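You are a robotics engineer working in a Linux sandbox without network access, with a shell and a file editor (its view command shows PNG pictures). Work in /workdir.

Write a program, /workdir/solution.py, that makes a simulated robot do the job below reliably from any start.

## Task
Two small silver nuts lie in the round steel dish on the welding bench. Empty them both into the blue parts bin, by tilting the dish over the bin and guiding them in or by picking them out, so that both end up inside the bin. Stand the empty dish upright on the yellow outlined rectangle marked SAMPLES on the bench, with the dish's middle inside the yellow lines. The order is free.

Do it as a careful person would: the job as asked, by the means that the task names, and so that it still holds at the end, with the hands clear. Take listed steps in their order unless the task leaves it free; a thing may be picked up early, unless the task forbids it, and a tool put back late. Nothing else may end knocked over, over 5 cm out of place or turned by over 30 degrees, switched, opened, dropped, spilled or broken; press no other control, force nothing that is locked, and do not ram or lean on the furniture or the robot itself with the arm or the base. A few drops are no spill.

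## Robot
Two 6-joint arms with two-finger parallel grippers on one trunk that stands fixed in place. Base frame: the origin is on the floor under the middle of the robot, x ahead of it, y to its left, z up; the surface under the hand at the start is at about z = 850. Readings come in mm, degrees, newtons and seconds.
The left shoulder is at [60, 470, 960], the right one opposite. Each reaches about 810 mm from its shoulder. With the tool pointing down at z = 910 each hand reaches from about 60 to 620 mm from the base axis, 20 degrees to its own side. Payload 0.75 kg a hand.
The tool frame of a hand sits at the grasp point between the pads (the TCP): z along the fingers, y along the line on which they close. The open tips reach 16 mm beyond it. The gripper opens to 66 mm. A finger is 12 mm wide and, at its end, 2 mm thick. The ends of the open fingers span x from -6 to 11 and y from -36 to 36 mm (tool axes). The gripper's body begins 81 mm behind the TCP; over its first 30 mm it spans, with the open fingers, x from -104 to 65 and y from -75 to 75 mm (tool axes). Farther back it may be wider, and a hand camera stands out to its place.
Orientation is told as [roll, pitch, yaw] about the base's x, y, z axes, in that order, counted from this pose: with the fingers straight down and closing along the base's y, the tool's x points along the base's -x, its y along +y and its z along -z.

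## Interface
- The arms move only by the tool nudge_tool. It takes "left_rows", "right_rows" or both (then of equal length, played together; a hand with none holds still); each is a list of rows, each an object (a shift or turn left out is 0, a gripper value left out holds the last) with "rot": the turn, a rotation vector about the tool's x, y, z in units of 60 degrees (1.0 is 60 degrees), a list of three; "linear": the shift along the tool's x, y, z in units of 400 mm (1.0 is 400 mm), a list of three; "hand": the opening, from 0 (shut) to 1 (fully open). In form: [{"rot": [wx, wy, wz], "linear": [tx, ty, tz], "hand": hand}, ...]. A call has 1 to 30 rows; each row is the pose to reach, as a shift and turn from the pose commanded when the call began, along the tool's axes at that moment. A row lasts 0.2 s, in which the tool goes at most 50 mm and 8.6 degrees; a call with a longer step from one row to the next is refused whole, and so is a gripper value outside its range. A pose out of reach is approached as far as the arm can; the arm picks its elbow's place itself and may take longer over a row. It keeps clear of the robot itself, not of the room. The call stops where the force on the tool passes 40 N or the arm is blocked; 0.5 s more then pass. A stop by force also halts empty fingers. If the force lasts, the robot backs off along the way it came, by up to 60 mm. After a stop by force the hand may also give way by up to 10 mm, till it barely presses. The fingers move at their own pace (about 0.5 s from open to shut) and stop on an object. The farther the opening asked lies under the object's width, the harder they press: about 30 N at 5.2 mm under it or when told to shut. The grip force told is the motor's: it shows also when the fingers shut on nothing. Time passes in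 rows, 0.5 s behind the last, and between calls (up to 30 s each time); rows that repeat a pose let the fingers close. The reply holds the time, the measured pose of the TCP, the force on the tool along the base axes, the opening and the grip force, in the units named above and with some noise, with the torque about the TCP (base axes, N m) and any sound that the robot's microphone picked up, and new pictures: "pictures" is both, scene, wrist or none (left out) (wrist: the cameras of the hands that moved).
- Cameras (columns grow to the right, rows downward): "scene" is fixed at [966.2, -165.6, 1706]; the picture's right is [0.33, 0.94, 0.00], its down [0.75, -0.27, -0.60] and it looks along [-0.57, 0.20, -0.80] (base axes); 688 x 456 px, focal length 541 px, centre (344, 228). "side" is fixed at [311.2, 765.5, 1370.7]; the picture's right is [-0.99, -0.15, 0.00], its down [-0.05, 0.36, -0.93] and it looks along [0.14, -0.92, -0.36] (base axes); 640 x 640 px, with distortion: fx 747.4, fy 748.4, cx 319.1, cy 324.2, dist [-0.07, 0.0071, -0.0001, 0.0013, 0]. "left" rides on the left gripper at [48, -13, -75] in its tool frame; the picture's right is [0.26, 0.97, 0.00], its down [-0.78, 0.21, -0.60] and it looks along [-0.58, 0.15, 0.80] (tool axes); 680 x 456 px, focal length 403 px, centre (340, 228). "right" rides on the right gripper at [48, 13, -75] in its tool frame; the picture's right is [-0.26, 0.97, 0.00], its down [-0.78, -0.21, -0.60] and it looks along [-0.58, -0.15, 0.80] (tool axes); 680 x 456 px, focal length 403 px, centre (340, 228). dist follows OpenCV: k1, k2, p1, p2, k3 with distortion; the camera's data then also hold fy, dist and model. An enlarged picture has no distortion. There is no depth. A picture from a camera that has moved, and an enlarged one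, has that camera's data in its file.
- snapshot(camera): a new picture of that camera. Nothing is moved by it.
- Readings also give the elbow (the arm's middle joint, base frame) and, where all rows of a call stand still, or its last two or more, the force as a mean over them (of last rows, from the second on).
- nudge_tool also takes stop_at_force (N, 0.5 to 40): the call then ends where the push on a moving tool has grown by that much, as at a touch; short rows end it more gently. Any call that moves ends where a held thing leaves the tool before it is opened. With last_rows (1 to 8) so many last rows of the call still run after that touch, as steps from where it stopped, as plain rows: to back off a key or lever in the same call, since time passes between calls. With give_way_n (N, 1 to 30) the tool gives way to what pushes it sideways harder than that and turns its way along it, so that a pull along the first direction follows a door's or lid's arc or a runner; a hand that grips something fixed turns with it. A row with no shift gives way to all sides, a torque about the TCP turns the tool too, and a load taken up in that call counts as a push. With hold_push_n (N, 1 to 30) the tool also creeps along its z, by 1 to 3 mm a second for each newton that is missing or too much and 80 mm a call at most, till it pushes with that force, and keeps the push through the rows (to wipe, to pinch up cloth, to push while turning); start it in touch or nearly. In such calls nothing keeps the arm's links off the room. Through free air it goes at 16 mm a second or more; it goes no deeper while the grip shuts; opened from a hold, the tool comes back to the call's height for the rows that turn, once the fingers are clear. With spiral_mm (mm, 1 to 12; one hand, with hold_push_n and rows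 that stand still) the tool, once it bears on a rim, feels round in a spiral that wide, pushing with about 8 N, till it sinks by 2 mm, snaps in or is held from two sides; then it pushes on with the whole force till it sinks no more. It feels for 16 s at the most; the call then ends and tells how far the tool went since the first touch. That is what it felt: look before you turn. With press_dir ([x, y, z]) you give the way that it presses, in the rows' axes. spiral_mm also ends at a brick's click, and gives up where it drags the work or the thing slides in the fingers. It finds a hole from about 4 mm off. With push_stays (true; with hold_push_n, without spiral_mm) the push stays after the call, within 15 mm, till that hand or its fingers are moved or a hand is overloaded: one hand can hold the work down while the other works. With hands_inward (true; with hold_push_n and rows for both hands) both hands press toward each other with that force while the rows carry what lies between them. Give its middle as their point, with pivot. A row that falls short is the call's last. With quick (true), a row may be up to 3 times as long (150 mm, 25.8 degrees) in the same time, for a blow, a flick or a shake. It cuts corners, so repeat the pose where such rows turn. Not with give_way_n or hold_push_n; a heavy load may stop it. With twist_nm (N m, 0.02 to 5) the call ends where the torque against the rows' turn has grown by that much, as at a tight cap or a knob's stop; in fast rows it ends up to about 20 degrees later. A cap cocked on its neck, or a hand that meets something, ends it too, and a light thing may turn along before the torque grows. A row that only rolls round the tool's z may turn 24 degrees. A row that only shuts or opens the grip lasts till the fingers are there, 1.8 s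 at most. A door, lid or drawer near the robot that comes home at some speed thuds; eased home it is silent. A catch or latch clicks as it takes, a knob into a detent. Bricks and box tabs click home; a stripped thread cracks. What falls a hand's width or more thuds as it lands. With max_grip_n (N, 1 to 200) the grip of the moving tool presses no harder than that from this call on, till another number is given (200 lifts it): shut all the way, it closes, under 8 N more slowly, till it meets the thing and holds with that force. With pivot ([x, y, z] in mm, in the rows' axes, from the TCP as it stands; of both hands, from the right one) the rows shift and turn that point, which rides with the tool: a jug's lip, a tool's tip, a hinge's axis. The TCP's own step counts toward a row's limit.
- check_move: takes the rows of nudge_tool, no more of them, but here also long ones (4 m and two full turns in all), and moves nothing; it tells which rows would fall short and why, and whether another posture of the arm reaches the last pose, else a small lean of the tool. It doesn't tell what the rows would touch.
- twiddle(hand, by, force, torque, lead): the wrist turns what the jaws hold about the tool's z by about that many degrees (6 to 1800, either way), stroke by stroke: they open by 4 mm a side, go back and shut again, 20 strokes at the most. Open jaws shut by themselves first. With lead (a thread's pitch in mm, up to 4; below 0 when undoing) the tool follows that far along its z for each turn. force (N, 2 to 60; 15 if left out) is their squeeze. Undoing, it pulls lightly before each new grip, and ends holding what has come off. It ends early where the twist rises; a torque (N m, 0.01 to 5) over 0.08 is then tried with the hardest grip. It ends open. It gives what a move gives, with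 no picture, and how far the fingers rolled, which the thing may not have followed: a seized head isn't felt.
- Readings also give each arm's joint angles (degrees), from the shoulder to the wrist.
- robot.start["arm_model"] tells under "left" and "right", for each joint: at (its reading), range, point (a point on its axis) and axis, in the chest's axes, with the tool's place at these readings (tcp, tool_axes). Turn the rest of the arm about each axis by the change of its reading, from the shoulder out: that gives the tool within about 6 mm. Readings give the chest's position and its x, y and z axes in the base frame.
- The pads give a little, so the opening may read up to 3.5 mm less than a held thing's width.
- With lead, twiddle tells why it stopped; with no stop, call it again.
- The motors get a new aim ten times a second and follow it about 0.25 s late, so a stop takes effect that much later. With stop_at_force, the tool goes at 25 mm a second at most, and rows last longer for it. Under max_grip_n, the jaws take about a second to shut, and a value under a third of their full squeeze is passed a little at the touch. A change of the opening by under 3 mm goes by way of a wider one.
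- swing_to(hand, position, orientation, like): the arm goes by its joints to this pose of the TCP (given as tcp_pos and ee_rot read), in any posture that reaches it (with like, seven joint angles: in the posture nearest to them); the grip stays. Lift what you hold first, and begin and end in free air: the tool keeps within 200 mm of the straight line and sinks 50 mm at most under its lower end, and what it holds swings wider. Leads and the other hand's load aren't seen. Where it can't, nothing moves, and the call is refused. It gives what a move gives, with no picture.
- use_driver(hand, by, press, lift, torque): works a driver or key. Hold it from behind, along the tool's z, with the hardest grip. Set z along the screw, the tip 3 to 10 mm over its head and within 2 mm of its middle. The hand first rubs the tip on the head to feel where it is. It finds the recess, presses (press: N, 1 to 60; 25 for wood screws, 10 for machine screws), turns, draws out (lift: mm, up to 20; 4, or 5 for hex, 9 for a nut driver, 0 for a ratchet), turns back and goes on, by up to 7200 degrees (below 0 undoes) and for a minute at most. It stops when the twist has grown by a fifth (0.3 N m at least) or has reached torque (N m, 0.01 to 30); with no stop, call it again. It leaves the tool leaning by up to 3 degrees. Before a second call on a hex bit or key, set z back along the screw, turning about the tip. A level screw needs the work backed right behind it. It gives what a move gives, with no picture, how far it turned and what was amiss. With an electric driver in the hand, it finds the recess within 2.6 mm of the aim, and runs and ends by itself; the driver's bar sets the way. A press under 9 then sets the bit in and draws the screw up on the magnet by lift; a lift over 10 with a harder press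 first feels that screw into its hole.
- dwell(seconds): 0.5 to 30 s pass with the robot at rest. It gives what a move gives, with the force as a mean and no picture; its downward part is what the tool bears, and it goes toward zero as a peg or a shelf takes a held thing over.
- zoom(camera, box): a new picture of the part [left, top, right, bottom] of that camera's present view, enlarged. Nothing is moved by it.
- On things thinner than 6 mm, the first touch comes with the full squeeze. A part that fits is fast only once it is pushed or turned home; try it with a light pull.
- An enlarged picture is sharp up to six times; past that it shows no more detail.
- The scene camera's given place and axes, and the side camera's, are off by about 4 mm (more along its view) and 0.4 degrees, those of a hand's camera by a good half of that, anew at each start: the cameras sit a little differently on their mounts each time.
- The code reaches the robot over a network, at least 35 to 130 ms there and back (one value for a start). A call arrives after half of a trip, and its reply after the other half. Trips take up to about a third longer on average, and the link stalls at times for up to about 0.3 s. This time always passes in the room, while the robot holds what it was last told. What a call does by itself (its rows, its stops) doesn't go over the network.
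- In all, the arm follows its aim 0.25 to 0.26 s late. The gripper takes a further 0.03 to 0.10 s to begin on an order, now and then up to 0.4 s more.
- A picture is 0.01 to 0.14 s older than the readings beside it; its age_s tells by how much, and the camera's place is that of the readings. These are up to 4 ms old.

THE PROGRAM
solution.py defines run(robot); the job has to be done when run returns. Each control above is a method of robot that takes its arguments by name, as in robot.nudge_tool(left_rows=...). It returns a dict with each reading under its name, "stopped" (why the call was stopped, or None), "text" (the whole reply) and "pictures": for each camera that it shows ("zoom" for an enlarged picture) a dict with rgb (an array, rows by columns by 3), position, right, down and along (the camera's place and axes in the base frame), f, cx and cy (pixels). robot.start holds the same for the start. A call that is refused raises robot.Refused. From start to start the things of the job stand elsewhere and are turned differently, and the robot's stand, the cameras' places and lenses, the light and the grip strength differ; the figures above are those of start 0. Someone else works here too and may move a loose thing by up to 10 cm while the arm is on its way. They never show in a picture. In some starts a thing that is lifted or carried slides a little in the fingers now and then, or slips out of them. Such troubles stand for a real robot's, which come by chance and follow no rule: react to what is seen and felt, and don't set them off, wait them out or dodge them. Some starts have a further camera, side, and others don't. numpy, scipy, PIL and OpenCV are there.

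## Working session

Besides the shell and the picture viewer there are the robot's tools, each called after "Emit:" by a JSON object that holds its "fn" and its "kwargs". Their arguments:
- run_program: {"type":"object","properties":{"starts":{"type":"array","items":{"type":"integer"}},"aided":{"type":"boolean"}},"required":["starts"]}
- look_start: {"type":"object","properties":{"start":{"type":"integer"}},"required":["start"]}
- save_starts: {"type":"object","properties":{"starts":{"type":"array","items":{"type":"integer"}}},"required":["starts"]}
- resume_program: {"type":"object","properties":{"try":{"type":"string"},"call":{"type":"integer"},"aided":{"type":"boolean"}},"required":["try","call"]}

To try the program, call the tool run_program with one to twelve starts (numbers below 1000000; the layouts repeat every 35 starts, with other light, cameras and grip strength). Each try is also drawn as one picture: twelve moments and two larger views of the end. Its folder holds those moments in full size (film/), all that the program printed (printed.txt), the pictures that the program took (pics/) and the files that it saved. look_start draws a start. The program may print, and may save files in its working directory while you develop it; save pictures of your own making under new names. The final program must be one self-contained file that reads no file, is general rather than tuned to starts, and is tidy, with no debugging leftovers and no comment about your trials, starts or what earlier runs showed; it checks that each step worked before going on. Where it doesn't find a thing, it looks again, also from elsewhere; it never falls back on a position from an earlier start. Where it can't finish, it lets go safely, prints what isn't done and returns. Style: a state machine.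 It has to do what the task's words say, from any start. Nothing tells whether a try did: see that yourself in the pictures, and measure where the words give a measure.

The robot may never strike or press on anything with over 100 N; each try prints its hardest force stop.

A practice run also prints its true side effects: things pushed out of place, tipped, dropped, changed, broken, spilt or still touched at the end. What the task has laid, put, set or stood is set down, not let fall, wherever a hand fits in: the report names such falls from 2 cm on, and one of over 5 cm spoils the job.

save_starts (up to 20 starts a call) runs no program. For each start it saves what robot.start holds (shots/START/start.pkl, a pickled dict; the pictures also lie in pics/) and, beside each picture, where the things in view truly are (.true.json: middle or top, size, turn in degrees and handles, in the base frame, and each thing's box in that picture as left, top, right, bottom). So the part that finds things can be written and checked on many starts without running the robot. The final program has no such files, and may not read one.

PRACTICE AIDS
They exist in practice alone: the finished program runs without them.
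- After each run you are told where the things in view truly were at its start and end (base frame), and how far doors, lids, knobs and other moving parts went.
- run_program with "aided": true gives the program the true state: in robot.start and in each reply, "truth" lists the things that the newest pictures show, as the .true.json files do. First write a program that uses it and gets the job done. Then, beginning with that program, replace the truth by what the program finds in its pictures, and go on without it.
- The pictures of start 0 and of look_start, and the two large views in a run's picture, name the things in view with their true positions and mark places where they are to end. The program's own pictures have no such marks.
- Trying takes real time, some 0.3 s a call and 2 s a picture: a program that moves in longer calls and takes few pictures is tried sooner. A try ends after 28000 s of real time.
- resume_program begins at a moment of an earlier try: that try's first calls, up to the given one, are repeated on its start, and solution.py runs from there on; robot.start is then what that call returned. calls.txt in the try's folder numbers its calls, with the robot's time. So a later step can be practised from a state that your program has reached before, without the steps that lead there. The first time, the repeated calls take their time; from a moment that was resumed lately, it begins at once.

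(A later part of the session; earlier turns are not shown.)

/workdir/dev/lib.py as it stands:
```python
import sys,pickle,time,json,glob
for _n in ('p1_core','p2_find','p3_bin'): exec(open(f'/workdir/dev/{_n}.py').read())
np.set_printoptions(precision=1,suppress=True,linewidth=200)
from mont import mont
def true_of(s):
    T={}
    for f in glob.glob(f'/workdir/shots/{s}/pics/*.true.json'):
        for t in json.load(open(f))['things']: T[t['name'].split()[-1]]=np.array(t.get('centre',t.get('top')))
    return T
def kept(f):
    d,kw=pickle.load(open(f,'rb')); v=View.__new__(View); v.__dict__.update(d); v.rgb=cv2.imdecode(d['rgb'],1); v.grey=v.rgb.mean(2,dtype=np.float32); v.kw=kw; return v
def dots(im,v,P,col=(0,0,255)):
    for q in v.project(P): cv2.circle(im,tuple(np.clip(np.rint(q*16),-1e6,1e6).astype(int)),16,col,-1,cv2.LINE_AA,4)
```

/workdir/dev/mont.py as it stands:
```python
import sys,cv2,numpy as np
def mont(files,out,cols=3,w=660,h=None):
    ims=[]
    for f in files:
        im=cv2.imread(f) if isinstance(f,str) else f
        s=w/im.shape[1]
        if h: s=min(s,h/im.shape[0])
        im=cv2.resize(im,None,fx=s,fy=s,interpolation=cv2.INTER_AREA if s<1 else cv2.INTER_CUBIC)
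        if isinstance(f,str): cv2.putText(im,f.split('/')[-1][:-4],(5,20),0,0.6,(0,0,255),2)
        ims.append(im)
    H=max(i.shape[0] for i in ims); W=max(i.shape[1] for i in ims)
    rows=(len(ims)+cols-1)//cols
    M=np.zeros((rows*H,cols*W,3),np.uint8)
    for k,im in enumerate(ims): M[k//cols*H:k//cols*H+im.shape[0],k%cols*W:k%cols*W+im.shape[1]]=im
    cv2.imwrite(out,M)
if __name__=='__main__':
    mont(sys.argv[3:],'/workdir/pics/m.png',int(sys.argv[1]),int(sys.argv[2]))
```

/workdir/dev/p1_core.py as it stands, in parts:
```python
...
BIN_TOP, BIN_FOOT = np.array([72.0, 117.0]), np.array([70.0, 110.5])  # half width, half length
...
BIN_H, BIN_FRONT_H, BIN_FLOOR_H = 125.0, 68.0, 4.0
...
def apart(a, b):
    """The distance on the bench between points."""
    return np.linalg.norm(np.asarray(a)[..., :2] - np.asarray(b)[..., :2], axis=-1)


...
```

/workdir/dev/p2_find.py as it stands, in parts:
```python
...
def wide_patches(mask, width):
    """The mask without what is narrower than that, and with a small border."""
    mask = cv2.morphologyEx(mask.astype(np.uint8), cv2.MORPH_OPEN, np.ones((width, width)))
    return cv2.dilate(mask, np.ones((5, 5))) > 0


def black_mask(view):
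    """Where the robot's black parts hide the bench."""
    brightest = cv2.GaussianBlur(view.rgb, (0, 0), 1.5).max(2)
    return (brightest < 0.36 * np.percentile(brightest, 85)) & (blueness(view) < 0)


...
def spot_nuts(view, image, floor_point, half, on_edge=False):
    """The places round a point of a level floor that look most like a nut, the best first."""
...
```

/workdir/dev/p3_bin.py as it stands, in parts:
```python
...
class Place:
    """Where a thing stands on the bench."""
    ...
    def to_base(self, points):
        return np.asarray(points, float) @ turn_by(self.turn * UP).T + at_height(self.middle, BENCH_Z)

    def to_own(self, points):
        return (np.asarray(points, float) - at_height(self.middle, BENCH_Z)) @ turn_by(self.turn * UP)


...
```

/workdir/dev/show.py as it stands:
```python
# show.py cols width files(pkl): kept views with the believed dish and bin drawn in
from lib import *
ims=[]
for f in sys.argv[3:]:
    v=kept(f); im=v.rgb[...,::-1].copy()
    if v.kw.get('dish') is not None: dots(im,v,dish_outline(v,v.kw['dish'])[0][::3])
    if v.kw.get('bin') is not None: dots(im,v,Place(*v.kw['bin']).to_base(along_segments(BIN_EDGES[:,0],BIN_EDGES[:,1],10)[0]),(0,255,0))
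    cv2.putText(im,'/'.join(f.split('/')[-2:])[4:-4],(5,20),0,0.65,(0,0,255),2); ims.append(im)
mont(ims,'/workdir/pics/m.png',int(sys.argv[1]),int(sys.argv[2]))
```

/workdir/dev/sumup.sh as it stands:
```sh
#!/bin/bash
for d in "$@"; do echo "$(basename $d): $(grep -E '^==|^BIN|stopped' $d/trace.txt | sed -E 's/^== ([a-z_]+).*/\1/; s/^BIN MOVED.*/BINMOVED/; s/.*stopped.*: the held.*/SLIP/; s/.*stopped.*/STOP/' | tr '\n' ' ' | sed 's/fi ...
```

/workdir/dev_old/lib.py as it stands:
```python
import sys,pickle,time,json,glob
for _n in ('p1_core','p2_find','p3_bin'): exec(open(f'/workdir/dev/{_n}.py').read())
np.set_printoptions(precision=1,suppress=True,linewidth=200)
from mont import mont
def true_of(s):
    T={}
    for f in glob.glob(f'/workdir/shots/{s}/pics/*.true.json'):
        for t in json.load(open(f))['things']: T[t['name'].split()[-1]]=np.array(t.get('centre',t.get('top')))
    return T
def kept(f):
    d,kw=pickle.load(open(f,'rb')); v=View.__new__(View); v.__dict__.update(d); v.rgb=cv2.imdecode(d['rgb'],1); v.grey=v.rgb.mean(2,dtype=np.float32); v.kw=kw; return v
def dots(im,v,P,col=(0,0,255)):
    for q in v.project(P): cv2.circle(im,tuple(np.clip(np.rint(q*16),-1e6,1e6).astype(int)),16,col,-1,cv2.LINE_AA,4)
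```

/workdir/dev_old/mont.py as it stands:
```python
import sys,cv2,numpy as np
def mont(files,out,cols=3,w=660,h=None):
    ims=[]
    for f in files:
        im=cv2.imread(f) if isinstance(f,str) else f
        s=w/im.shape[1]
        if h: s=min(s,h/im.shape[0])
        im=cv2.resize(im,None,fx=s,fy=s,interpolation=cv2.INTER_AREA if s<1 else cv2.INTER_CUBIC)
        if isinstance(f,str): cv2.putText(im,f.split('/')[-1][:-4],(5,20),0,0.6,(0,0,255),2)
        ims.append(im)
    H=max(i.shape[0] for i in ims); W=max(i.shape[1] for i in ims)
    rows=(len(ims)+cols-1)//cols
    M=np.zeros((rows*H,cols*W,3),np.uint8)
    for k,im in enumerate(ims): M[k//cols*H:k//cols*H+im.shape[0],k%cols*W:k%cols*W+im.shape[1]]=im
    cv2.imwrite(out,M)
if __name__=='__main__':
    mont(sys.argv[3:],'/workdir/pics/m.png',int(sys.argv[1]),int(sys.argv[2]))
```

Emit:
{"fn": "run_program", "kwargs": {"starts": [48,49,50,51,52,53,54,55,56,57,58,59]}}

```text
start 48: the program ran to its end; ended at 162 s after 111 calls; force stops 5, the hardest at 40 N; side effects: none; picture: runs/008_start48/film.png
truly, at the start (base frame, mm): M10 nut middle [440.0, 80.0, 868.0], turned -90.0 degrees; parts bin middle [620.0, 100.0, 912.0], turned 0.0 degrees; M10 nut middle [440.0, 35.0, 868.0], turned -90.0 degrees; steel parts dish middle [440.0, 60.0, 871.0], turned -90.0 degrees; yellow marked square top [580.0, -160.0, 850.0], turned -90.0 degrees
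truly, at the end (base frame, mm): M10 nut middle [626.0, 145.0, 858.0], turned -136.0 degrees; parts bin middle [620.0, 100.0, 912.0], turned 0.0 degrees; M10 nut middle [653.0, 134.0, 858.0], turned -95.0 degrees; steel parts dish middle [582.0, -157.0, 871.0], turned -111.0 degrees; yellow marked square top [580.0, -160.0, 850.0], turned -90.0 degrees
truly, parts that move: brush start button slides from 0 (shut) to 4 (open) mm: -0 at the start, -0 to -0 on the way, -0 at the end
CHECK_BIN was interrupted: stopped in row 3 (left hand): the force on the tool passed its limit at 40 N (the readings are from after the stop); the commanded pose is now the measured one
RECOVER was interrupted: stopped in row 4 (left hand): the force on the tool passed its limit at 40 N (the readings are from after the stop); the commanded pose is now the measured one
CHECK_BIN was interrupted: stopped in row 3 (left hand): the force on the tool passed its limit at 40 N (the readings are from after the stop); the commanded pose is now the measured one
RECOVER was interrupted: stopped in row 4 (left hand): the force on the tool passed its limit at 40 N (the readings are from after the stop); the commanded pose is now the measured one
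RECOVER was interrupted: stopped in row 4 (left hand): the force on the tool passed its limit at 40 N (the readings are from after the stop); the commanded pose is now the measured one
Done: both nuts are in the bin and the dish stands on the yellow rectangle.

start 49: the program ran to its end; ended at 134 s after 98 calls; force stops 0; side effects: none; picture: runs/008_start49/film.png
truly, at the start (base frame, mm): M10 nut middle [390.0, 130.0, 868.0], turned -90.0 degrees; parts bin middle [570.0, 150.0, 912.0], turned 0.0 degrees; M10 nut middle [390.0, 85.0, 868.0], turned -90.0 degrees; steel parts dish middle [390.0, 110.0, 871.0], turned -90.0 degrees; yellow marked square top [530.0, -110.0, 850.0], turned -90.0 degrees
truly, at the end (base frame, mm): M10 nut middle [549.0, 139.0, 862.0], turned 173.0 degrees; parts bin middle [570.0, 150.0, 912.0], turned 0.0 degrees; M10 nut middle [550.0, 166.0, 858.0], turned -120.0 degrees; steel parts dish middle [515.0, -113.0, 871.0], turned -98.0 degrees; yellow marked square top [530.0, -110.0, 850.0], turned -90.0 degrees; marker pen middle [575.0, 375.0, 859.0], turned -88.0 degrees
Done: both nuts are in the bin and the dish stands on the yellow rectangle.

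start 50: the program ran to its end; ended at 132 s after 97 calls; force stops 0; side effects: none; picture: runs/008_start50/film.png
truly, at the start (base frame, mm): M10 nut middle [390.0, 80.0, 868.0], turned -90.0 degrees; parts bin middle [570.0, 100.0, 912.0], turned 0.0 degrees; M10 nut middle [390.0, 35.0, 868.0], turned -90.0 degrees; steel parts dish middle [390.0, 60.0, 871.0], turned -90.0 degrees; yellow marked square top [530.0, -160.0, 850.0], turned -90.0 degrees
truly, at the end (base frame, mm): M10 nut middle [555.0, 133.0, 862.0], turned 116.0 degrees; parts bin middle [570.0, 100.0, 912.0], turned 0.0 degrees; M10 nut middle [555.0, 102.0, 858.0], turned -116.0 degrees; steel parts dish middle [523.0, -151.0, 871.0], turned -107.0 degrees; yellow marked square top [530.0, -160.0, 850.0], turned -90.0 degrees; marker pen middle [575.0, 325.0, 859.0], turned -88.0 degrees
Done: both nuts are in the bin and the dish stands on the yellow rectangle.

start 51: the program ran to its end; ended at 154 s after 103 calls; force stops 0; side effects: none; picture: runs/008_start51/film.png
truly, at the start (base frame, mm): M10 nut middle [390.0, 130.0, 868.0], turned -90.0 degrees; parts bin middle [570.0, 150.0, 912.0], turned 0.0 degrees; M10 nut middle [390.0, 85.0, 868.0], turned -90.0 degrees; steel parts dish middle [390.0, 110.0, 871.0], turned -90.0 degrees; yellow marked square top [530.0, -110.0, 850.0], turned -90.0 degrees
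truly, at the end (base frame, mm): M10 nut middle [596.0, 231.0, 858.0], turned 60.0 degrees; parts bin middle [566.0, 158.0, 912.0], turned 2.0 degrees; M10 nut middle [537.0, 196.0, 858.0], turned 61.0 degrees; steel parts dish middle [530.0, -105.0, 871.0], turned -110.0 degrees; yellow marked square top [530.0, -110.0, 850.0], turned -90.0 degrees; marker pen middle [575.0, 375.0, 859.0], turned -88.0 degrees
truly, parts that move: brush start button slides from 0 (shut) to 4 (open) mm: -0 at the start, -0 to -0 on the way, -0 at the end
Done: both nuts are in the bin and the dish stands on the yellow rectangle.

start 52: the program ran to its end; ended at 134 s after 98 calls; force stops 0; side effects: none; picture: runs/008_start52/film.png
truly, at the start (base frame, mm): M10 nut middle [390.0, 80.0, 868.0], turned -90.0 degrees; parts bin middle [570.0, 100.0, 912.0], turned 0.0 degrees; M10 nut middle [390.0, 35.0, 868.0], turned -90.0 degrees; steel parts dish middle [390.0, 60.0, 871.0], turned -90.0 degrees; yellow marked square top [530.0, -160.0, 850.0], turned -90.0 degrees
truly, at the end (base frame, mm): M10 nut middle [570.0, 159.0, 858.0], turned 6.0 degrees; parts bin middle [570.0, 100.0, 912.0], turned 0.0 degrees; M10 nut middle [548.0, 145.0, 858.0], turned -118.0 degrees; steel parts dish middle [531.0, -154.0, 871.0], turned -110.0 degrees; yellow marked square top [530.0, -160.0, 850.0], turned -90.0 degrees; marker pen middle [575.0, 325.0, 859.0], turned -88.0 degrees
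Done: both nuts are in the bin and the dish stands on the yellow rectangle.

start 53: the program ran to its end; ended at 138 s after 99 calls; force stops 0; side effects: none; picture: runs/008_start53/film.png
truly, at the start (base frame, mm): M10 nut middle [390.0, 130.0, 868.0], turned -90.0 degrees; parts bin middle [570.0, 150.0, 912.0], turned 0.0 degrees; M10 nut middle [390.0, 85.0, 868.0], turned -90.0 degrees; steel parts dish middle [390.0, 110.0, 871.0], turned -90.0 degrees; yellow marked square top [530.0, -110.0, 850.0], turned -90.0 degrees; marker pen middle [575.0, 375.0, 859.0], turned -88.0 degrees
truly, at the end (base frame, mm): M10 nut middle [561.0, 167.0, 862.0], turned -52.0 degrees; parts bin middle [570.0, 150.0, 912.0], turned 0.0 degrees; M10 nut middle [558.0, 153.0, 858.0], turned -119.0 degrees; steel parts dish middle [535.0, -111.0, 871.0], turned -114.0 degrees; yellow marked square top [530.0, -110.0, 850.0], turned -90.0 degrees
Done: both nuts are in the bin and the dish stands on the yellow rectangle.

start 54: the program ran to its end; ended at 137 s after 101 calls; force stops 0; side effects: none; picture: runs/008_start54/film.png
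truly, at the start (base frame, mm): M10 nut middle [390.0, 80.0, 868.0], turned -90.0 degrees; parts bin middle [570.0, 100.0, 912.0], turned 0.0 degrees; M10 nut middle [390.0, 35.0, 868.0], turned -90.0 degrees; steel parts dish middle [390.0, 60.0, 871.0], turned -90.0 degrees; yellow marked square top [530.0, -160.0, 850.0], turned -90.0 degrees
truly, at the end (base frame, mm): M10 nut middle [572.0, 102.0, 858.0], turned -125.0 degrees; parts bin middle [570.0, 100.0, 912.0], turned 0.0 degrees; M10 nut middle [567.0, 146.0, 858.0], turned -120.0 degrees; steel parts dish middle [524.0, -156.0, 871.0], turned -106.0 degrees; yellow marked square top [530.0, -160.0, 850.0], turned -90.0 degrees; marker pen middle [575.0, 325.0, 859.0], turned -88.0 degrees
Done: both nuts are in the bin and the dish stands on the yellow rectangle.

start 55: the program ran to its end; ended at 136 s after 99 calls; force stops 0; side effects: none; picture: runs/008_start55/film.png
truly, at the start (base frame, mm): M10 nut middle [390.0, 130.0, 868.0], turned -90.0 degrees; parts bin middle [570.0, 150.0, 912.0], turned 0.0 degrees; M10 nut middle [390.0, 85.0, 868.0], turned -90.0 degrees; steel parts dish middle [390.0, 110.0, 871.0], turned -90.0 degrees; yellow marked square top [530.0, -110.0, 850.0], turned -90.0 degrees; marker pen middle [575.0, 375.0, 859.0], turned -88.0 degrees
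truly, at the end (base frame, mm): M10 nut middle [575.0, 114.0, 858.0], turned -120.0 degrees; parts bin middle [570.0, 150.0, 912.0], turned 0.0 degrees; M10 nut middle [568.0, 143.0, 858.0], turned -103.0 degrees; steel parts dish middle [527.0, -106.0, 871.0], turned -110.0 degrees; yellow marked square top [530.0, -110.0, 850.0], turned -90.0 degrees
Done: both nuts are in the bin and the dish stands on the yellow rectangle.

start 56: the program ran to its end; ended at 134 s after 97 calls; force stops 0; side effects: none; picture: runs/008_start56/film.png
truly, at the start (base frame, mm): M10 nut middle [390.0, 80.0, 868.0], turned -90.0 degrees; parts bin middle [570.0, 100.0, 912.0], turned 0.0 degrees; M10 nut middle [390.0, 35.0, 868.0], turned -90.0 degrees; steel parts dish middle [390.0, 60.0, 871.0], turned -90.0 degrees; yellow marked square top [530.0, -160.0, 850.0], turned -90.0 degrees; marker pen middle [575.0, 325.0, 859.0], turned -88.0 degrees
truly, at the end (base frame, mm): M10 nut middle [557.0, 95.0, 858.0], turned -146.0 degrees; parts bin middle [570.0, 100.0, 912.0], turned 0.0 degrees; M10 nut middle [555.0, 145.0, 858.0], turned -115.0 degrees; steel parts dish middle [527.0, -149.0, 871.0], turned -110.0 degrees; yellow marked square top [530.0, -160.0, 850.0], turned -90.0 degrees; marker pen middle [575.0, 325.0, 859.0], turned -88.0 degrees
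Done: both nuts are in the bin and the dish stands on the yellow rectangle.

start 57: the program ran to its end; ended at 134 s after 99 calls; force stops 0; side effects: none; picture: runs/008_start57/film.png
truly, at the start (base frame, mm): M10 nut middle [390.0, 130.0, 868.0], turned -90.0 degrees; parts bin middle [570.0, 150.0, 912.0], turned 0.0 degrees; M10 nut middle [390.0, 85.0, 868.0], turned -90.0 degrees; steel parts dish middle [390.0, 110.0, 871.0], turned -90.0 degrees; yellow marked square top [530.0, -110.0, 850.0], turned -90.0 degrees; marker pen middle [575.0, 375.0, 859.0], turned -88.0 degrees
truly, at the end (base frame, mm): M10 nut middle [559.0, 128.0, 858.0], turned -124.0 degrees; parts bin middle [570.0, 150.0, 912.0], turned 0.0 degrees; M10 nut middle [544.0, 158.0, 858.0], turned -121.0 degrees; steel parts dish middle [531.0, -109.0, 871.0], turned -113.0 degrees; yellow marked square top [530.0, -110.0, 850.0], turned -90.0 degrees; marker pen middle [575.0, 375.0, 859.0], turned -88.0 degrees
truly, parts that move: line clamp switch turns from -45 (shut) to 45 (open) degrees: -45 at the start, -45 to -45 on the way, -45 at the end
Done: both nuts are in the bin and the dish stands on the yellow rectangle.

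start 58: the program ran to its end; ended at 180 s after 133 calls; force stops 0; side effects: none; picture: runs/008_start58/film.png
truly, at the start (base frame, mm): M10 nut middle [390.0, 80.0, 868.0], turned -90.0 degrees; parts bin middle [570.0, 100.0, 912.0], turned 0.0 degrees; M10 nut middle [390.0, 35.0, 868.0], turned -90.0 degrees; steel parts dish middle [390.0, 60.0, 871.0], turned -90.0 degrees; yellow marked square top [530.0, -160.0, 850.0], turned -90.0 degrees
truly, at the end (base frame, mm): M10 nut middle [585.0, 118.0, 862.0], turned 114.0 degrees; parts bin middle [570.0, 100.0, 912.0], turned 0.0 degrees; M10 nut middle [534.0, 148.0, 858.0], turned -87.0 degrees; steel parts dish middle [539.0, -161.0, 871.0], turned -112.0 degrees; yellow marked square top [530.0, -160.0, 850.0], turned -90.0 degrees; marker pen middle [575.0, 325.0, 859.0], turned -88.0 degrees; scouring pad middle [660.0, -210.0, 856.0], turned -2.0 degrees
truly, parts that move: brush start button slides from 0 (shut) to 4 (open) mm: -0 at the start, -0 to -0 on the way, -0 at the end
Done: both nuts are in the bin and the dish stands on the yellow rectangle.

start 59: the program ran to its end; ended at 138 s after 100 calls; force stops 0; side effects: none; picture: runs/008_start59/film.png
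truly, at the start (base frame, mm): M10 nut middle [390.0, 130.0, 868.0], turned -90.0 degrees; parts bin middle [570.0, 150.0, 912.0], turned 0.0 degrees; M10 nut middle [390.0, 85.0, 868.0], turned -90.0 degrees; steel parts dish middle [390.0, 110.0, 871.0], turned -90.0 degrees; yellow marked square top [530.0, -110.0, 850.0], turned -90.0 degrees
truly, at the end (base frame, mm): M10 nut middle [564.0, 157.0, 862.0], turned -122.0 degrees; parts bin middle [570.0, 150.0, 912.0], turned 0.0 degrees; M10 nut middle [550.0, 165.0, 858.0], turned -121.0 degrees; steel parts dish middle [530.0, -114.0, 871.0], turned -116.0 degrees; yellow marked square top [530.0, -110.0, 850.0], turned -90.0 degrees
Done: both nuts are in the bin and the dish stands on the yellow rectangle.
```

```bash
cd /workdir; dev/sumup.sh runs/008*
```

```text
008_start48: survey NUT STOP recover STOP recover survey NUT STOP recover STOP recover STOP recover survey find_nut search DISH finish 
008_start49: survey NUT NUT find_nut DISH finish 
008_start50: survey NUT NUT find_nut DISH finish 
008_start51: survey NUT find_nut BINMOVED pick_nut deliver_nut check_bin find_nut DISH finish 
008_start52: survey NUT NUT find_nut DISH finish 
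008_start53: survey NUT NUT find_nut DISH finish 
008_start54: survey NUT NUT find_nut DISH finish 
008_start55: survey NUT NUT find_nut DISH finish 
008_start56: survey NUT NUT find_nut DISH finish 
008_start57: survey NUT NUT find_nut DISH finish 
008_start58: survey NUT NUT find_nut check_dish grasp_dish carry_dish recover survey find_nut check_dish grasp_dish DISH finish 
008_start59: survey NUT NUT find_nut DISH finish 
```

```bash
cd /workdir && awk '/== deliver_nut/{c++} c==1' runs/008_start48/trace.txt | grep -vE 'view|spot_bin' | cut -c1-150 | head -24; echo; awk '/== deliver_nut/{c++} c==1' runs/008_start51/trace.txt | grep -vE 'view|spot_bin|spot_nuts' | cut -c1-150 | head -32; echo;  awk '/== carry_dish/{c++} c==1' runs/008_start58/trace.txt | grep -vE 'view|_bin' | cut -c1-150 | head -16
```

```text
== deliver_nut counted []
  l t=30.9 tips [ 433.    87.9 1022.2] [  -2.1   -2.4 -149.9] lag [-0.5 -1.8  2.2 -0.1  0.2  0.2] F [-22  23 -14] op 16.3 22.1
    fit_bin Place([615.6 103.4] 359.9) -1.62 [ 0.1 -0. ] 0.88
    plan_release [ 616.4  148.8  921.4   -1.4  -24.  -180.1]
  l t=33.9 tips [ 623.   147.3 1019.5] [  -5.9  -31.8 -180.1] lag [-2.4 -1.  -0.3 -0.3  1.   0.1] F [-26  17  -8] op 16.3 22.1
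    fit_bin Place([615.5 103.3] 359.9) -1.96 [ 0.1 -0. ] 0.90
    fit_bin Place([618.7 104.7] 361.2) 7.07 [0.4 0.5] 0.75
    error left [-4.1 13.4 -9.   1.1  1.9  0. ] mount [-1.9  3.7  2.3] 0.95
    plan_release [ 606.3  150.1  926.8   -6.6  -19.9 -180.1]
  l t=35.7 tips [ 617.3  147.9 1015.3] [ -11.4  -28.1 -180.1] lag [ 0.4 -1.5 -4.6 -0.   0.6  0.3] F [-8  4 -2] op 16.3 22.3
  l t=37.3 tips [614.7 150.  979.3] [  -7.9  -22.7 -180.4] lag [ 0.4  0.3  0.8 -0.4  0.3  0.3] F [-28  20 -10] op 16.3 22.1
  l t=38.9 tips [615.  147.5 939.7] [  -6.2  -20.2 -180.3] lag [ 0.7 -0.6  1.6 -0.5  0.2 -0.1] F [-23  15  -5] op 16.3 22.3
  l t=40.5 tips [613.4 148.7 901.1] [  -6.2  -20.1 -179.9] lag [ -0.   -0.5 -18.6   0.6   1.9  -0. ] F [ 29 -18   5] op 16.3 21.9
  l t=41.9 tips [613.3 148.6 901.4] [  -6.2  -20.1 -179.9] lag [ -0.1  -0.6 -18.3   0.6   1.9  -0. ] F [ 7 -4 -3] op 28.3 0.1
== check_bin counted []
  l t=43.1 tips [614.1 148.3 926.2] [  -6.7  -20.2 -179.9] lag [0. 0. 0. 0. 0. 0.] F [-4  2  3] op 28.3 0.1 stops so far: 1, the hardest at 40 N stopp
== recover counted []
  l t=44.3 tips [613.3 149.1 938.6] [  -7.2  -21.4 -180. ] lag [0. 0. 0. 0. 0. 0.] F [-28  18  -8] op 28.3 0.1 stops so far: 2, the hardest at 40 N st
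== recover counted []
  l t=45.7 tips [614.6 148.9 987.5] [ -11.   -27.8 -180. ] lag [  1.9  -0.6 -32.    1.5   2.4   0.2] F [-2  1 -9] op 28.3 0.1 stops so far: 2, the har
== survey counted []
    fit_bin Place([616.2 103.4] -0.4) -1.56 [ 0.1 -0. ] 0.94
    spot_dish 0.33 [435.   64.5 864. ]
    fit_dish [434.7  64.2 864.8] [ 0.1 -0. ] 0.90

== deliver_nut counted []
  l t=30.3 tips [ 406.3   82.8 1013.6] [   0.7    0.8 -150.1] lag [-0.2 -0.1 -6.4  0.7  0.4  0.1] F [-10  12 -10] op 16.0 33.9
    fit_bin Place([572.5 154.4] 179.9) 4.83 [ 0.1 -0. ] 0.76
    plan_release [603.  184.3 884.2  -0.3  -9.   -0.2]
  l t=37.3 tips [ 599.2  183.7 1019.9] [ -5.4 -18.7  -0.7] lag [-2.6 -0.3 -0.1 -0.2  0.6 -0.6] F [-24  13 -10] op 16.0 33.3
  l t=38.4 tips [ 599.9  183.9 1019.1] [ -5.4 -18.7  -0.2] lag [-2.5 -0.3 -0.9 -0.2  0.8 -0.2] F [-24  12  -9] op 16.0 32.7
    fit_bin Place([572.3 153.8] 180.4) 2.15 [ 0. -0.] 0.65
    fit_bin Place([595.1 186. ] 176.9) -1.14 [ 0.2 -0. ] 0.50
    plan_release [565.6 184.4 929.2   0.    0.   -0.2]
  l t=40.3 tips [ 567.9  185.5 1016.2] [-5.4 -9.6 -0.2] lag [ 2.8  0.8 -3.8  0.1  0.1  0.2] F [-1  0 -1] op 16.0 33.2
  l t=41.9 tips [559.9 184.7 980.6] [-1.6 -2.7 -0.4] lag [ 0.1  1.2  0.4 -0.4  0.   0.2] F [-27  16 -10] op 16.0 33.1
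  l t=43.5 tips [562.2 183.9 940.4] [ 0.4 -0.  -0.3] lag [-0.2  0.7  0.1 -0.1  0.3  0.1] F [-28  16  -8] op 16.0 33.2
  l t=45.2 tips [561.5 184.1 904.2] [ 0.1 -0.3 -0.3] lag [ -0.9   0.2 -17.9   0.7   1.7   0.1] F [ 30 -17   4] op 16.0 33.3
  l t=46.4 tips [561.3 183.7 904.5] [ 0.1 -0.3 -0.3] lag [ -1.1  -0.2 -17.6   0.6   1.8   0.1] F [11 -6 -3] op 28.0 0.1
== check_bin counted []
  l t=48.0 tips [564.3 182.9 998. ] [-4.8 -9.  -0.3] lag [  2.1  -1.1 -22.    1.1   2.4   0.2] F [-2  1 -9] op 28.0 0.1
  l t=49.5 tips [ 564.4  182.7 1001.6] [-4.8 -9.  -0.3] lag [  2.1  -1.2 -18.4   0.7   1.8   0.1] F [ 29 -17  11] op 66.0 0.1
    fit_bin Place([589.  189.3] 179.3) 0.51 [-0.3  0.3] 0.89
    error left [19.9 -6.1 -1.8  0.1 -0.9  0. ] mount [-0.5 -2.1  0.1] 0.97
  l t=55.1 tips [580.9 267.  993.8] [ -1.9  -3.5 -90.7] lag [  1.3  -2.5 -16.2   0.4   1.7   0.2] F [ 30 -13   9] op 66.0 0.2
    fit_bin Place([588.2 147.4] 179.3) 0.68 [-0.6 -0. ] 0.74
    error left [19.9 -6.4 -1.2  0.7 -0.8  0. ] mount [-0.5 -2.1  0.1] 0.97
== find_nut counted [array([ 28.8, -36. ,   8. ])]
  l t=58.3 tips [412.2 174.2 999.3] [  0.    0.  -90.7] lag [  2.5  -0.3 -10.8   0.8   0.9  -0.1] F [ 16 -14   6] op 66.0 0.1
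    fit_bin Place([572.5 154.5] 179.9) 4.68 [ 0.1 -0. ] 0.75
BIN MOVED Place([572.5 154.5] 179.9)
    spot_dish 0.47 [402.6 105.  864. ]
    fit_dish [402.  105.7 864.4] [ 0.2 -0. ] 0.42
    spot_dish 0.61 [408.1 106.  860. ]
    fit_dish [408.3 106.  863.6] [ 0.9 -0. ] 0.91
    error left [13.7 -4.4 -1.8 -0.1 -0.8  0. ] mount [-0.5 -2.1  0.1] 0.97
== pick_nut counted [array([ 28.8, -36. ,   8. ])]

== carry_dish counted [array([14.2, 21.4, 12.5]), array([-37.5,  48.7,   8. ])]
  r t=100.7 tips [344.5 -14.3 877.4] [ 18.7 -11.6 -31.9] lag [ -2.4  -6.  -27.8  -2.4   1.7  -0. ] F [  1   0 -14] op 3.4 30.8
  r t=101.9 tips [344.6 -13.1 893.6] [ 18.7 -11.6 -31.9] lag [ -2.3  -4.8 -27.5  -2.4   1.7  -0. ] F [  0  -2 -13] op 3.4 31.3
    plan_spot [ 526. -177.]
  r t=103.9 tips [328.3 -66.9 900.2] [ 18.2 -12.3 -34. ] lag [ -2.9   0.8 -12.4  -1.3   1.4   0.1] F [11 16 -1] op 11.2 0.3
== recover counted [array([14.2, 21.4, 12.5]), array([-37.5,  48.7,   8. ])]
  r t=105.0 tips [328.3 -67.4 900.8] [ 18.2 -12.3 -34. ] lag [ -2.9   0.3 -11.8  -1.2   1.1  -0. ] F [ 8 12 -3] op 2.8 30.5
  r t=106.4 tips [329.4 -67.3 895.7] [ 18.2 -12.3 -34. ] lag [-2.   0.2 -3.3 -0.4  0.6 -0. ] F [5 8 1] op 2.8 31.0
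  r t=107.8 tips [329.7 -67.1 891.6] [ 17.5 -11.8 -34. ] lag [-0.8  0.3  3.6  0.3 -0.1 -0. ] F [0 2 4] op 2.8 31.2
  r t=108.9 tips [328.6 -67.9 882.1] [ 16.8 -11.1 -34. ] lag [-0.5 -0.2  3.3  0.1 -0.1  0. ] F [-2 -3  2] op 2.8 31.7
  r t=110.1 tips [328.9 -67.2 878. ] [ 16.9 -11.1 -34. ] lag [ 0.1  0.   3.5 -0.1 -0.1  0. ] F [0 0 4] op 2.8 31.3
  r t=111.3 tips [328.3 -66.3 875.1] [ 17.1 -11.1 -34.1] lag [ 0.1  1.   4.5  0.3 -0.  -0.1] F [2 3 5] op 2.8 30.8
  r t=112.4 tips [328.  -67.  871.5] [ 16.7 -11.1 -33.9] lag [-0.2  1.4  5.   0.4 -0.1 -0. ] F [-2 -3  3] op 2.8 31.3
  r t=113.6 tips [328.2 -66.9 871.3] [ 16.6 -11.1 -34. ] lag [-0.4  1.9  8.8  0.5 -0.2  0.1] F [ 1  1 11] op 2.8 30.9
  r t=114.8 tips [328.4 -67.  870.9] [ 16.5 -10.9 -34.1] lag [-0.4  2.2 12.3  0.9 -0.6  0.2] F [ 0  0 17] op 2.8 31.1
  r t=115.9 tips [328.4 -67.1 870.9] [ 16.5 -10.9 -34.1] lag [-0.4  2.1  5.   0.9 -0.6  0.2] F [-4 -5  3] op 2.8 31.0
```

```bash
cd /workdir && head -8 runs/008_start51/trace.txt | cut -c1-120; python3 dev/show.py 3 640 runs/008_start51/v00[1389]* runs/008_start51/v01[0]* runs/008_start48/v008*
```

```text
== survey counted []
  view 1 scene
    spot_bin Place([573.8 153.3] 179.1) 0.68
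    fit_bin Place([572.5 154.4] 179.8) 4.20 [ 0.1 -0. ] 0.74
    spot_mark Place([ 532. -116.] 90.0) 0.99
    spot_dish 0.68 [393. 105. 864.]
    fit_dish [392.8 104.4 865.7] [-0.1 -0.3] 0.76
== find_nut counted []
```

View /workdir/pics/m.png

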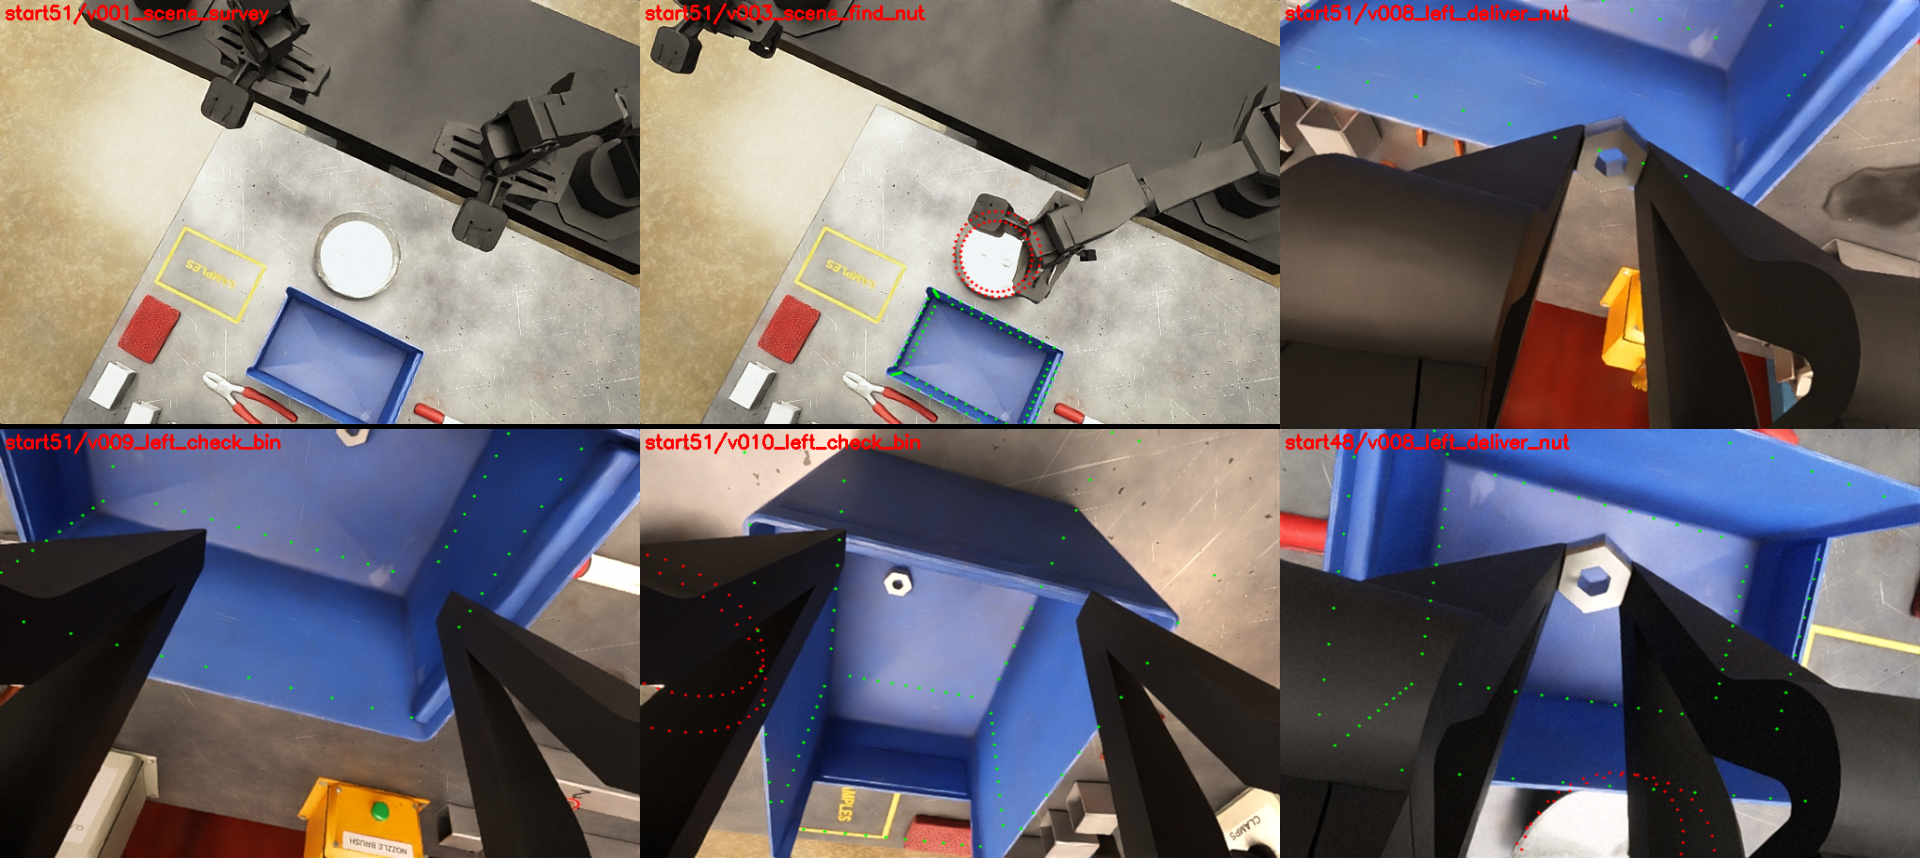

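```bash
cd /workdir && python3 - <<'E'
import glob,re
for d in sorted(glob.glob('runs/00[78]_*')):
    L=open(d+'/trace.txt').read().split('\n'); st=''; cam=''; out=[]; cnt=[]
    for l in L:
        if l.startswith('=='): st=l.split()[1]
        if l.startswith('  view'): cam=l.split()[-1]
        if 'fit_bin' in l and cam=='left' and st=='deliver_nut': out.append(re.sub(r'.*\) ','',l).replace('  ',' '))
        if 'spot_nuts' in l and st=='check_bin': cnt+= [(m[0]+m[1]) for m in re.findall(r'(E)?(?:DGE )?0\.(\d\d)\)',l) if int(m[1])>=36]
    print(d[-2:],' | '.join(out),'   ',' '.join(cnt))
E
```

```text
40 0.81 [-0.3 0.5] 0.97 | 0.24 [-0.4 0.6] 0.92     88 55 56 52 E42 86 41 E43
41 -0.13 [-1. -1.5] 0.97 | 3.83 [ 1.2 -1.4] 0.94     56 E38 E37 91 57
42 7.40 [ 0.5 -1.1] 0.70 | 6.00 [ 0.3 -0.8] 0.88     51 36 E62 E37
43 0.36 [ 0. -0.1] 0.96 | 1.96 [-0.4 -0.8] 1.00     52 53 82 57 89 62
44 2.01 [2.6 0.6] 0.96 | -2.99 [0.9 0.2] 1.00     E36 41 E63 E37 67 E40 69 38 E60
45 1.35 [1.7 0.8] 0.95 | 1.68 [2. 0.3] 0.89     59 36 E37 E43 E39 90 61 40 E37
46 -0.04 [-0.4 0.7] 1.00 | 0.16 [ 0.1 -0.2] 1.00     87 90 89 85 E37 91 90
47 1.73 [-0.4 -0.7] 1.00 | 0.57 [-0.5 -1. ] 1.00     E37 39 E67 E37 E36 89 44 E56
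48 7.07 [0.4 0.5] 0.75 | 5.15 [ 0.6 -0.5] 0.90     
49 0.20 [ 0.1 -0.2] 1.00 | 0.21 [0.1 0. ] 1.00     84 E36 91 84 41 E53 88 36 E51
50 0.60 [-0. -0.3] 0.97 | 0.53 [ 0.4 -0.6] 0.97     84 E38 88 87 E37 91 39 E68
51 -1.14 [ 0.2 -0. ] 0.50 | -0.21 [-0.7 0.4] 0.79     E36 85 E37 E37 E49 E45 E45
52 3.50 [ 0.2 -1.7] 0.85 | 3.55 [ 2.4 -0.9] 0.94     91 91 49
53 0.19 [-0.1 0.1] 1.00 | 0.14 [-0.2 0.2] 1.00     87 88 75 60 84 72 E39
54 -2.02 [ 0.2 -0.1] 1.00 | 0.47 [ 0.2 -0.1] 0.85     E37 87 83 E36 88 86 E50 E40 E38 87 84 E43 E36
55 -0.12 [-0.4 0.4] 0.96 | -0.07 [-0.4 0.4] 0.96     89 E36 37 90 89 91 36
56 -0.95 [ 0.5 -1.9] 0.80 | -1.67 [ 0.6 -0.2] 1.00     89 91 88 E37 E36 91 89
57 0.83 [ 1.9 -2.2] 0.74 | 0.30 [ 0.1 -0.2] 1.00     87 E37 92 90 68 E37 88 71
58 0.18 [-0.5 -1.1] 0.97 | 0.60 [ 0.6 -0.9] 0.90     E36 56 44 E60 E36 55 43 E59
59 -1.32 [-0.1 0.9] 0.97 | -0.05 [-0.7 0.8] 1.00     79 88 79 66 E40 80 69 E37
```

```bash
cd /workdir && cat > dev/t_count.py <<'E'
from lib import *
exec(open('/workdir/dev/p4_arm.py').read())
def count(v,place,mode):
    g=v.grey
    if mode:
        g=g-cv2.medianBlur(g.astype(np.uint8),61)
    image=np.where(wide_patches(black_mask(v),41),np.float32(np.nan),g)
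    seen=[n for y in (-55,55) for e in (False,True) for n in spot_nuts(v,image,place.to_base([0,y,BIN_FLOOR_H]),85,e) if (abs(place.to_own(n.middle)[:2])<BIN_FOOT).all()]
    seen.sort(key=lambda n:-n.score); out=[]
    for n in seen:
        if all(apart(n.middle,o.middle)>12 for o in out): out.append(n)
    return out[:3]
for d in sys.argv[1:]:
    row=[]
    for f in sorted(glob.glob(d+'/v*left_check_bin*')+glob.glob(d+'/v*left_search*')):
        v=kept(f); pl=Place(*v.kw['bin'])
        row.append(' / '.join(' '.join('E'*n.on_edge+'%d'%(100*n.score) for n in count(v,pl,m)) for m in (0,1)))
    print(d[-2:],'  ||  '.join(row),flush=True)
E
python3 dev/t_count.py runs/007* > /tmp/a.txt & python3 dev/t_count.py runs/008*; wait; cat /tmp/a.txt
```

```text
48 44 E38 E36 / 43 E38 E34  ||  88 73 E29 / 88 74 E31
49 90 E23 E22 / 90 E24 E19  ||  87 E53 E27 / 87 E50 E29
50 87 E35 E29 / 87 E32 E25  ||  90 E67 E31 / 90 E67 E33
51 E32 21 E20 / E31 21 E17  ||  88 E36 E35 / 88 E38 E35  ||  E45 E41 E41 / E36 E32 E21
52 90 E35 E33 / 90 E38 E31  ||  90 50 E34 / 90 50 E32
53 87 E33 E28 / 87 E31 E27  ||  84 71 E29 / 84 71 E26
54 88 E36 E23 / 88 E36 E30  ||  87 E29 E20 / 86 E30 E25  ||  87 87 E38 / 87 87 E36
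55 88 E33 E30 / 88 E31 E29  ||  90 89 E32 / 90 89 E30
56 91 E27 E27 / 91 E26 E23  ||  91 88 E35 / 91 88 E39
57 92 E29 E29 / 92 E28 E27  ||  89 70 E30 / 90 73 E32
58 56 E30 E30 / 54 E37 E31  ||  E60 54 E34 / E60 52 E33
59 86 E29 E26 / 86 E34 E23  ||  79 67 E30 / 80 67 E31
40 88 E32 E30 / 88 E37 E28  ||  56 E32 E30 / 56 E27 E25  ||  87 52 20 / 87 53 E34
41 56 E32 E29 / 56 E36 E31  ||  91 57 E33 / 91 57 E35
42 E61 51 E33 / E66 45 E31
43 53 E25 E24 / 55 E23 E22  ||  90 62 E23 / 90 62 E19
44 E62 E35 E34 / E66 E36 E35  ||  68 E61 E33 / 70 E63 E38
45 58 35 E32 / 58 E39 E32  ||  89 61 E42 / 90 61 E46
46 89 E33 E33 / 89 E34 E28  ||  90 89 E29 / 90 89 E31
47 E67 E37 E35 / E68 E37 E34  ||  88 E56 E31 / 88 E62 E28
```

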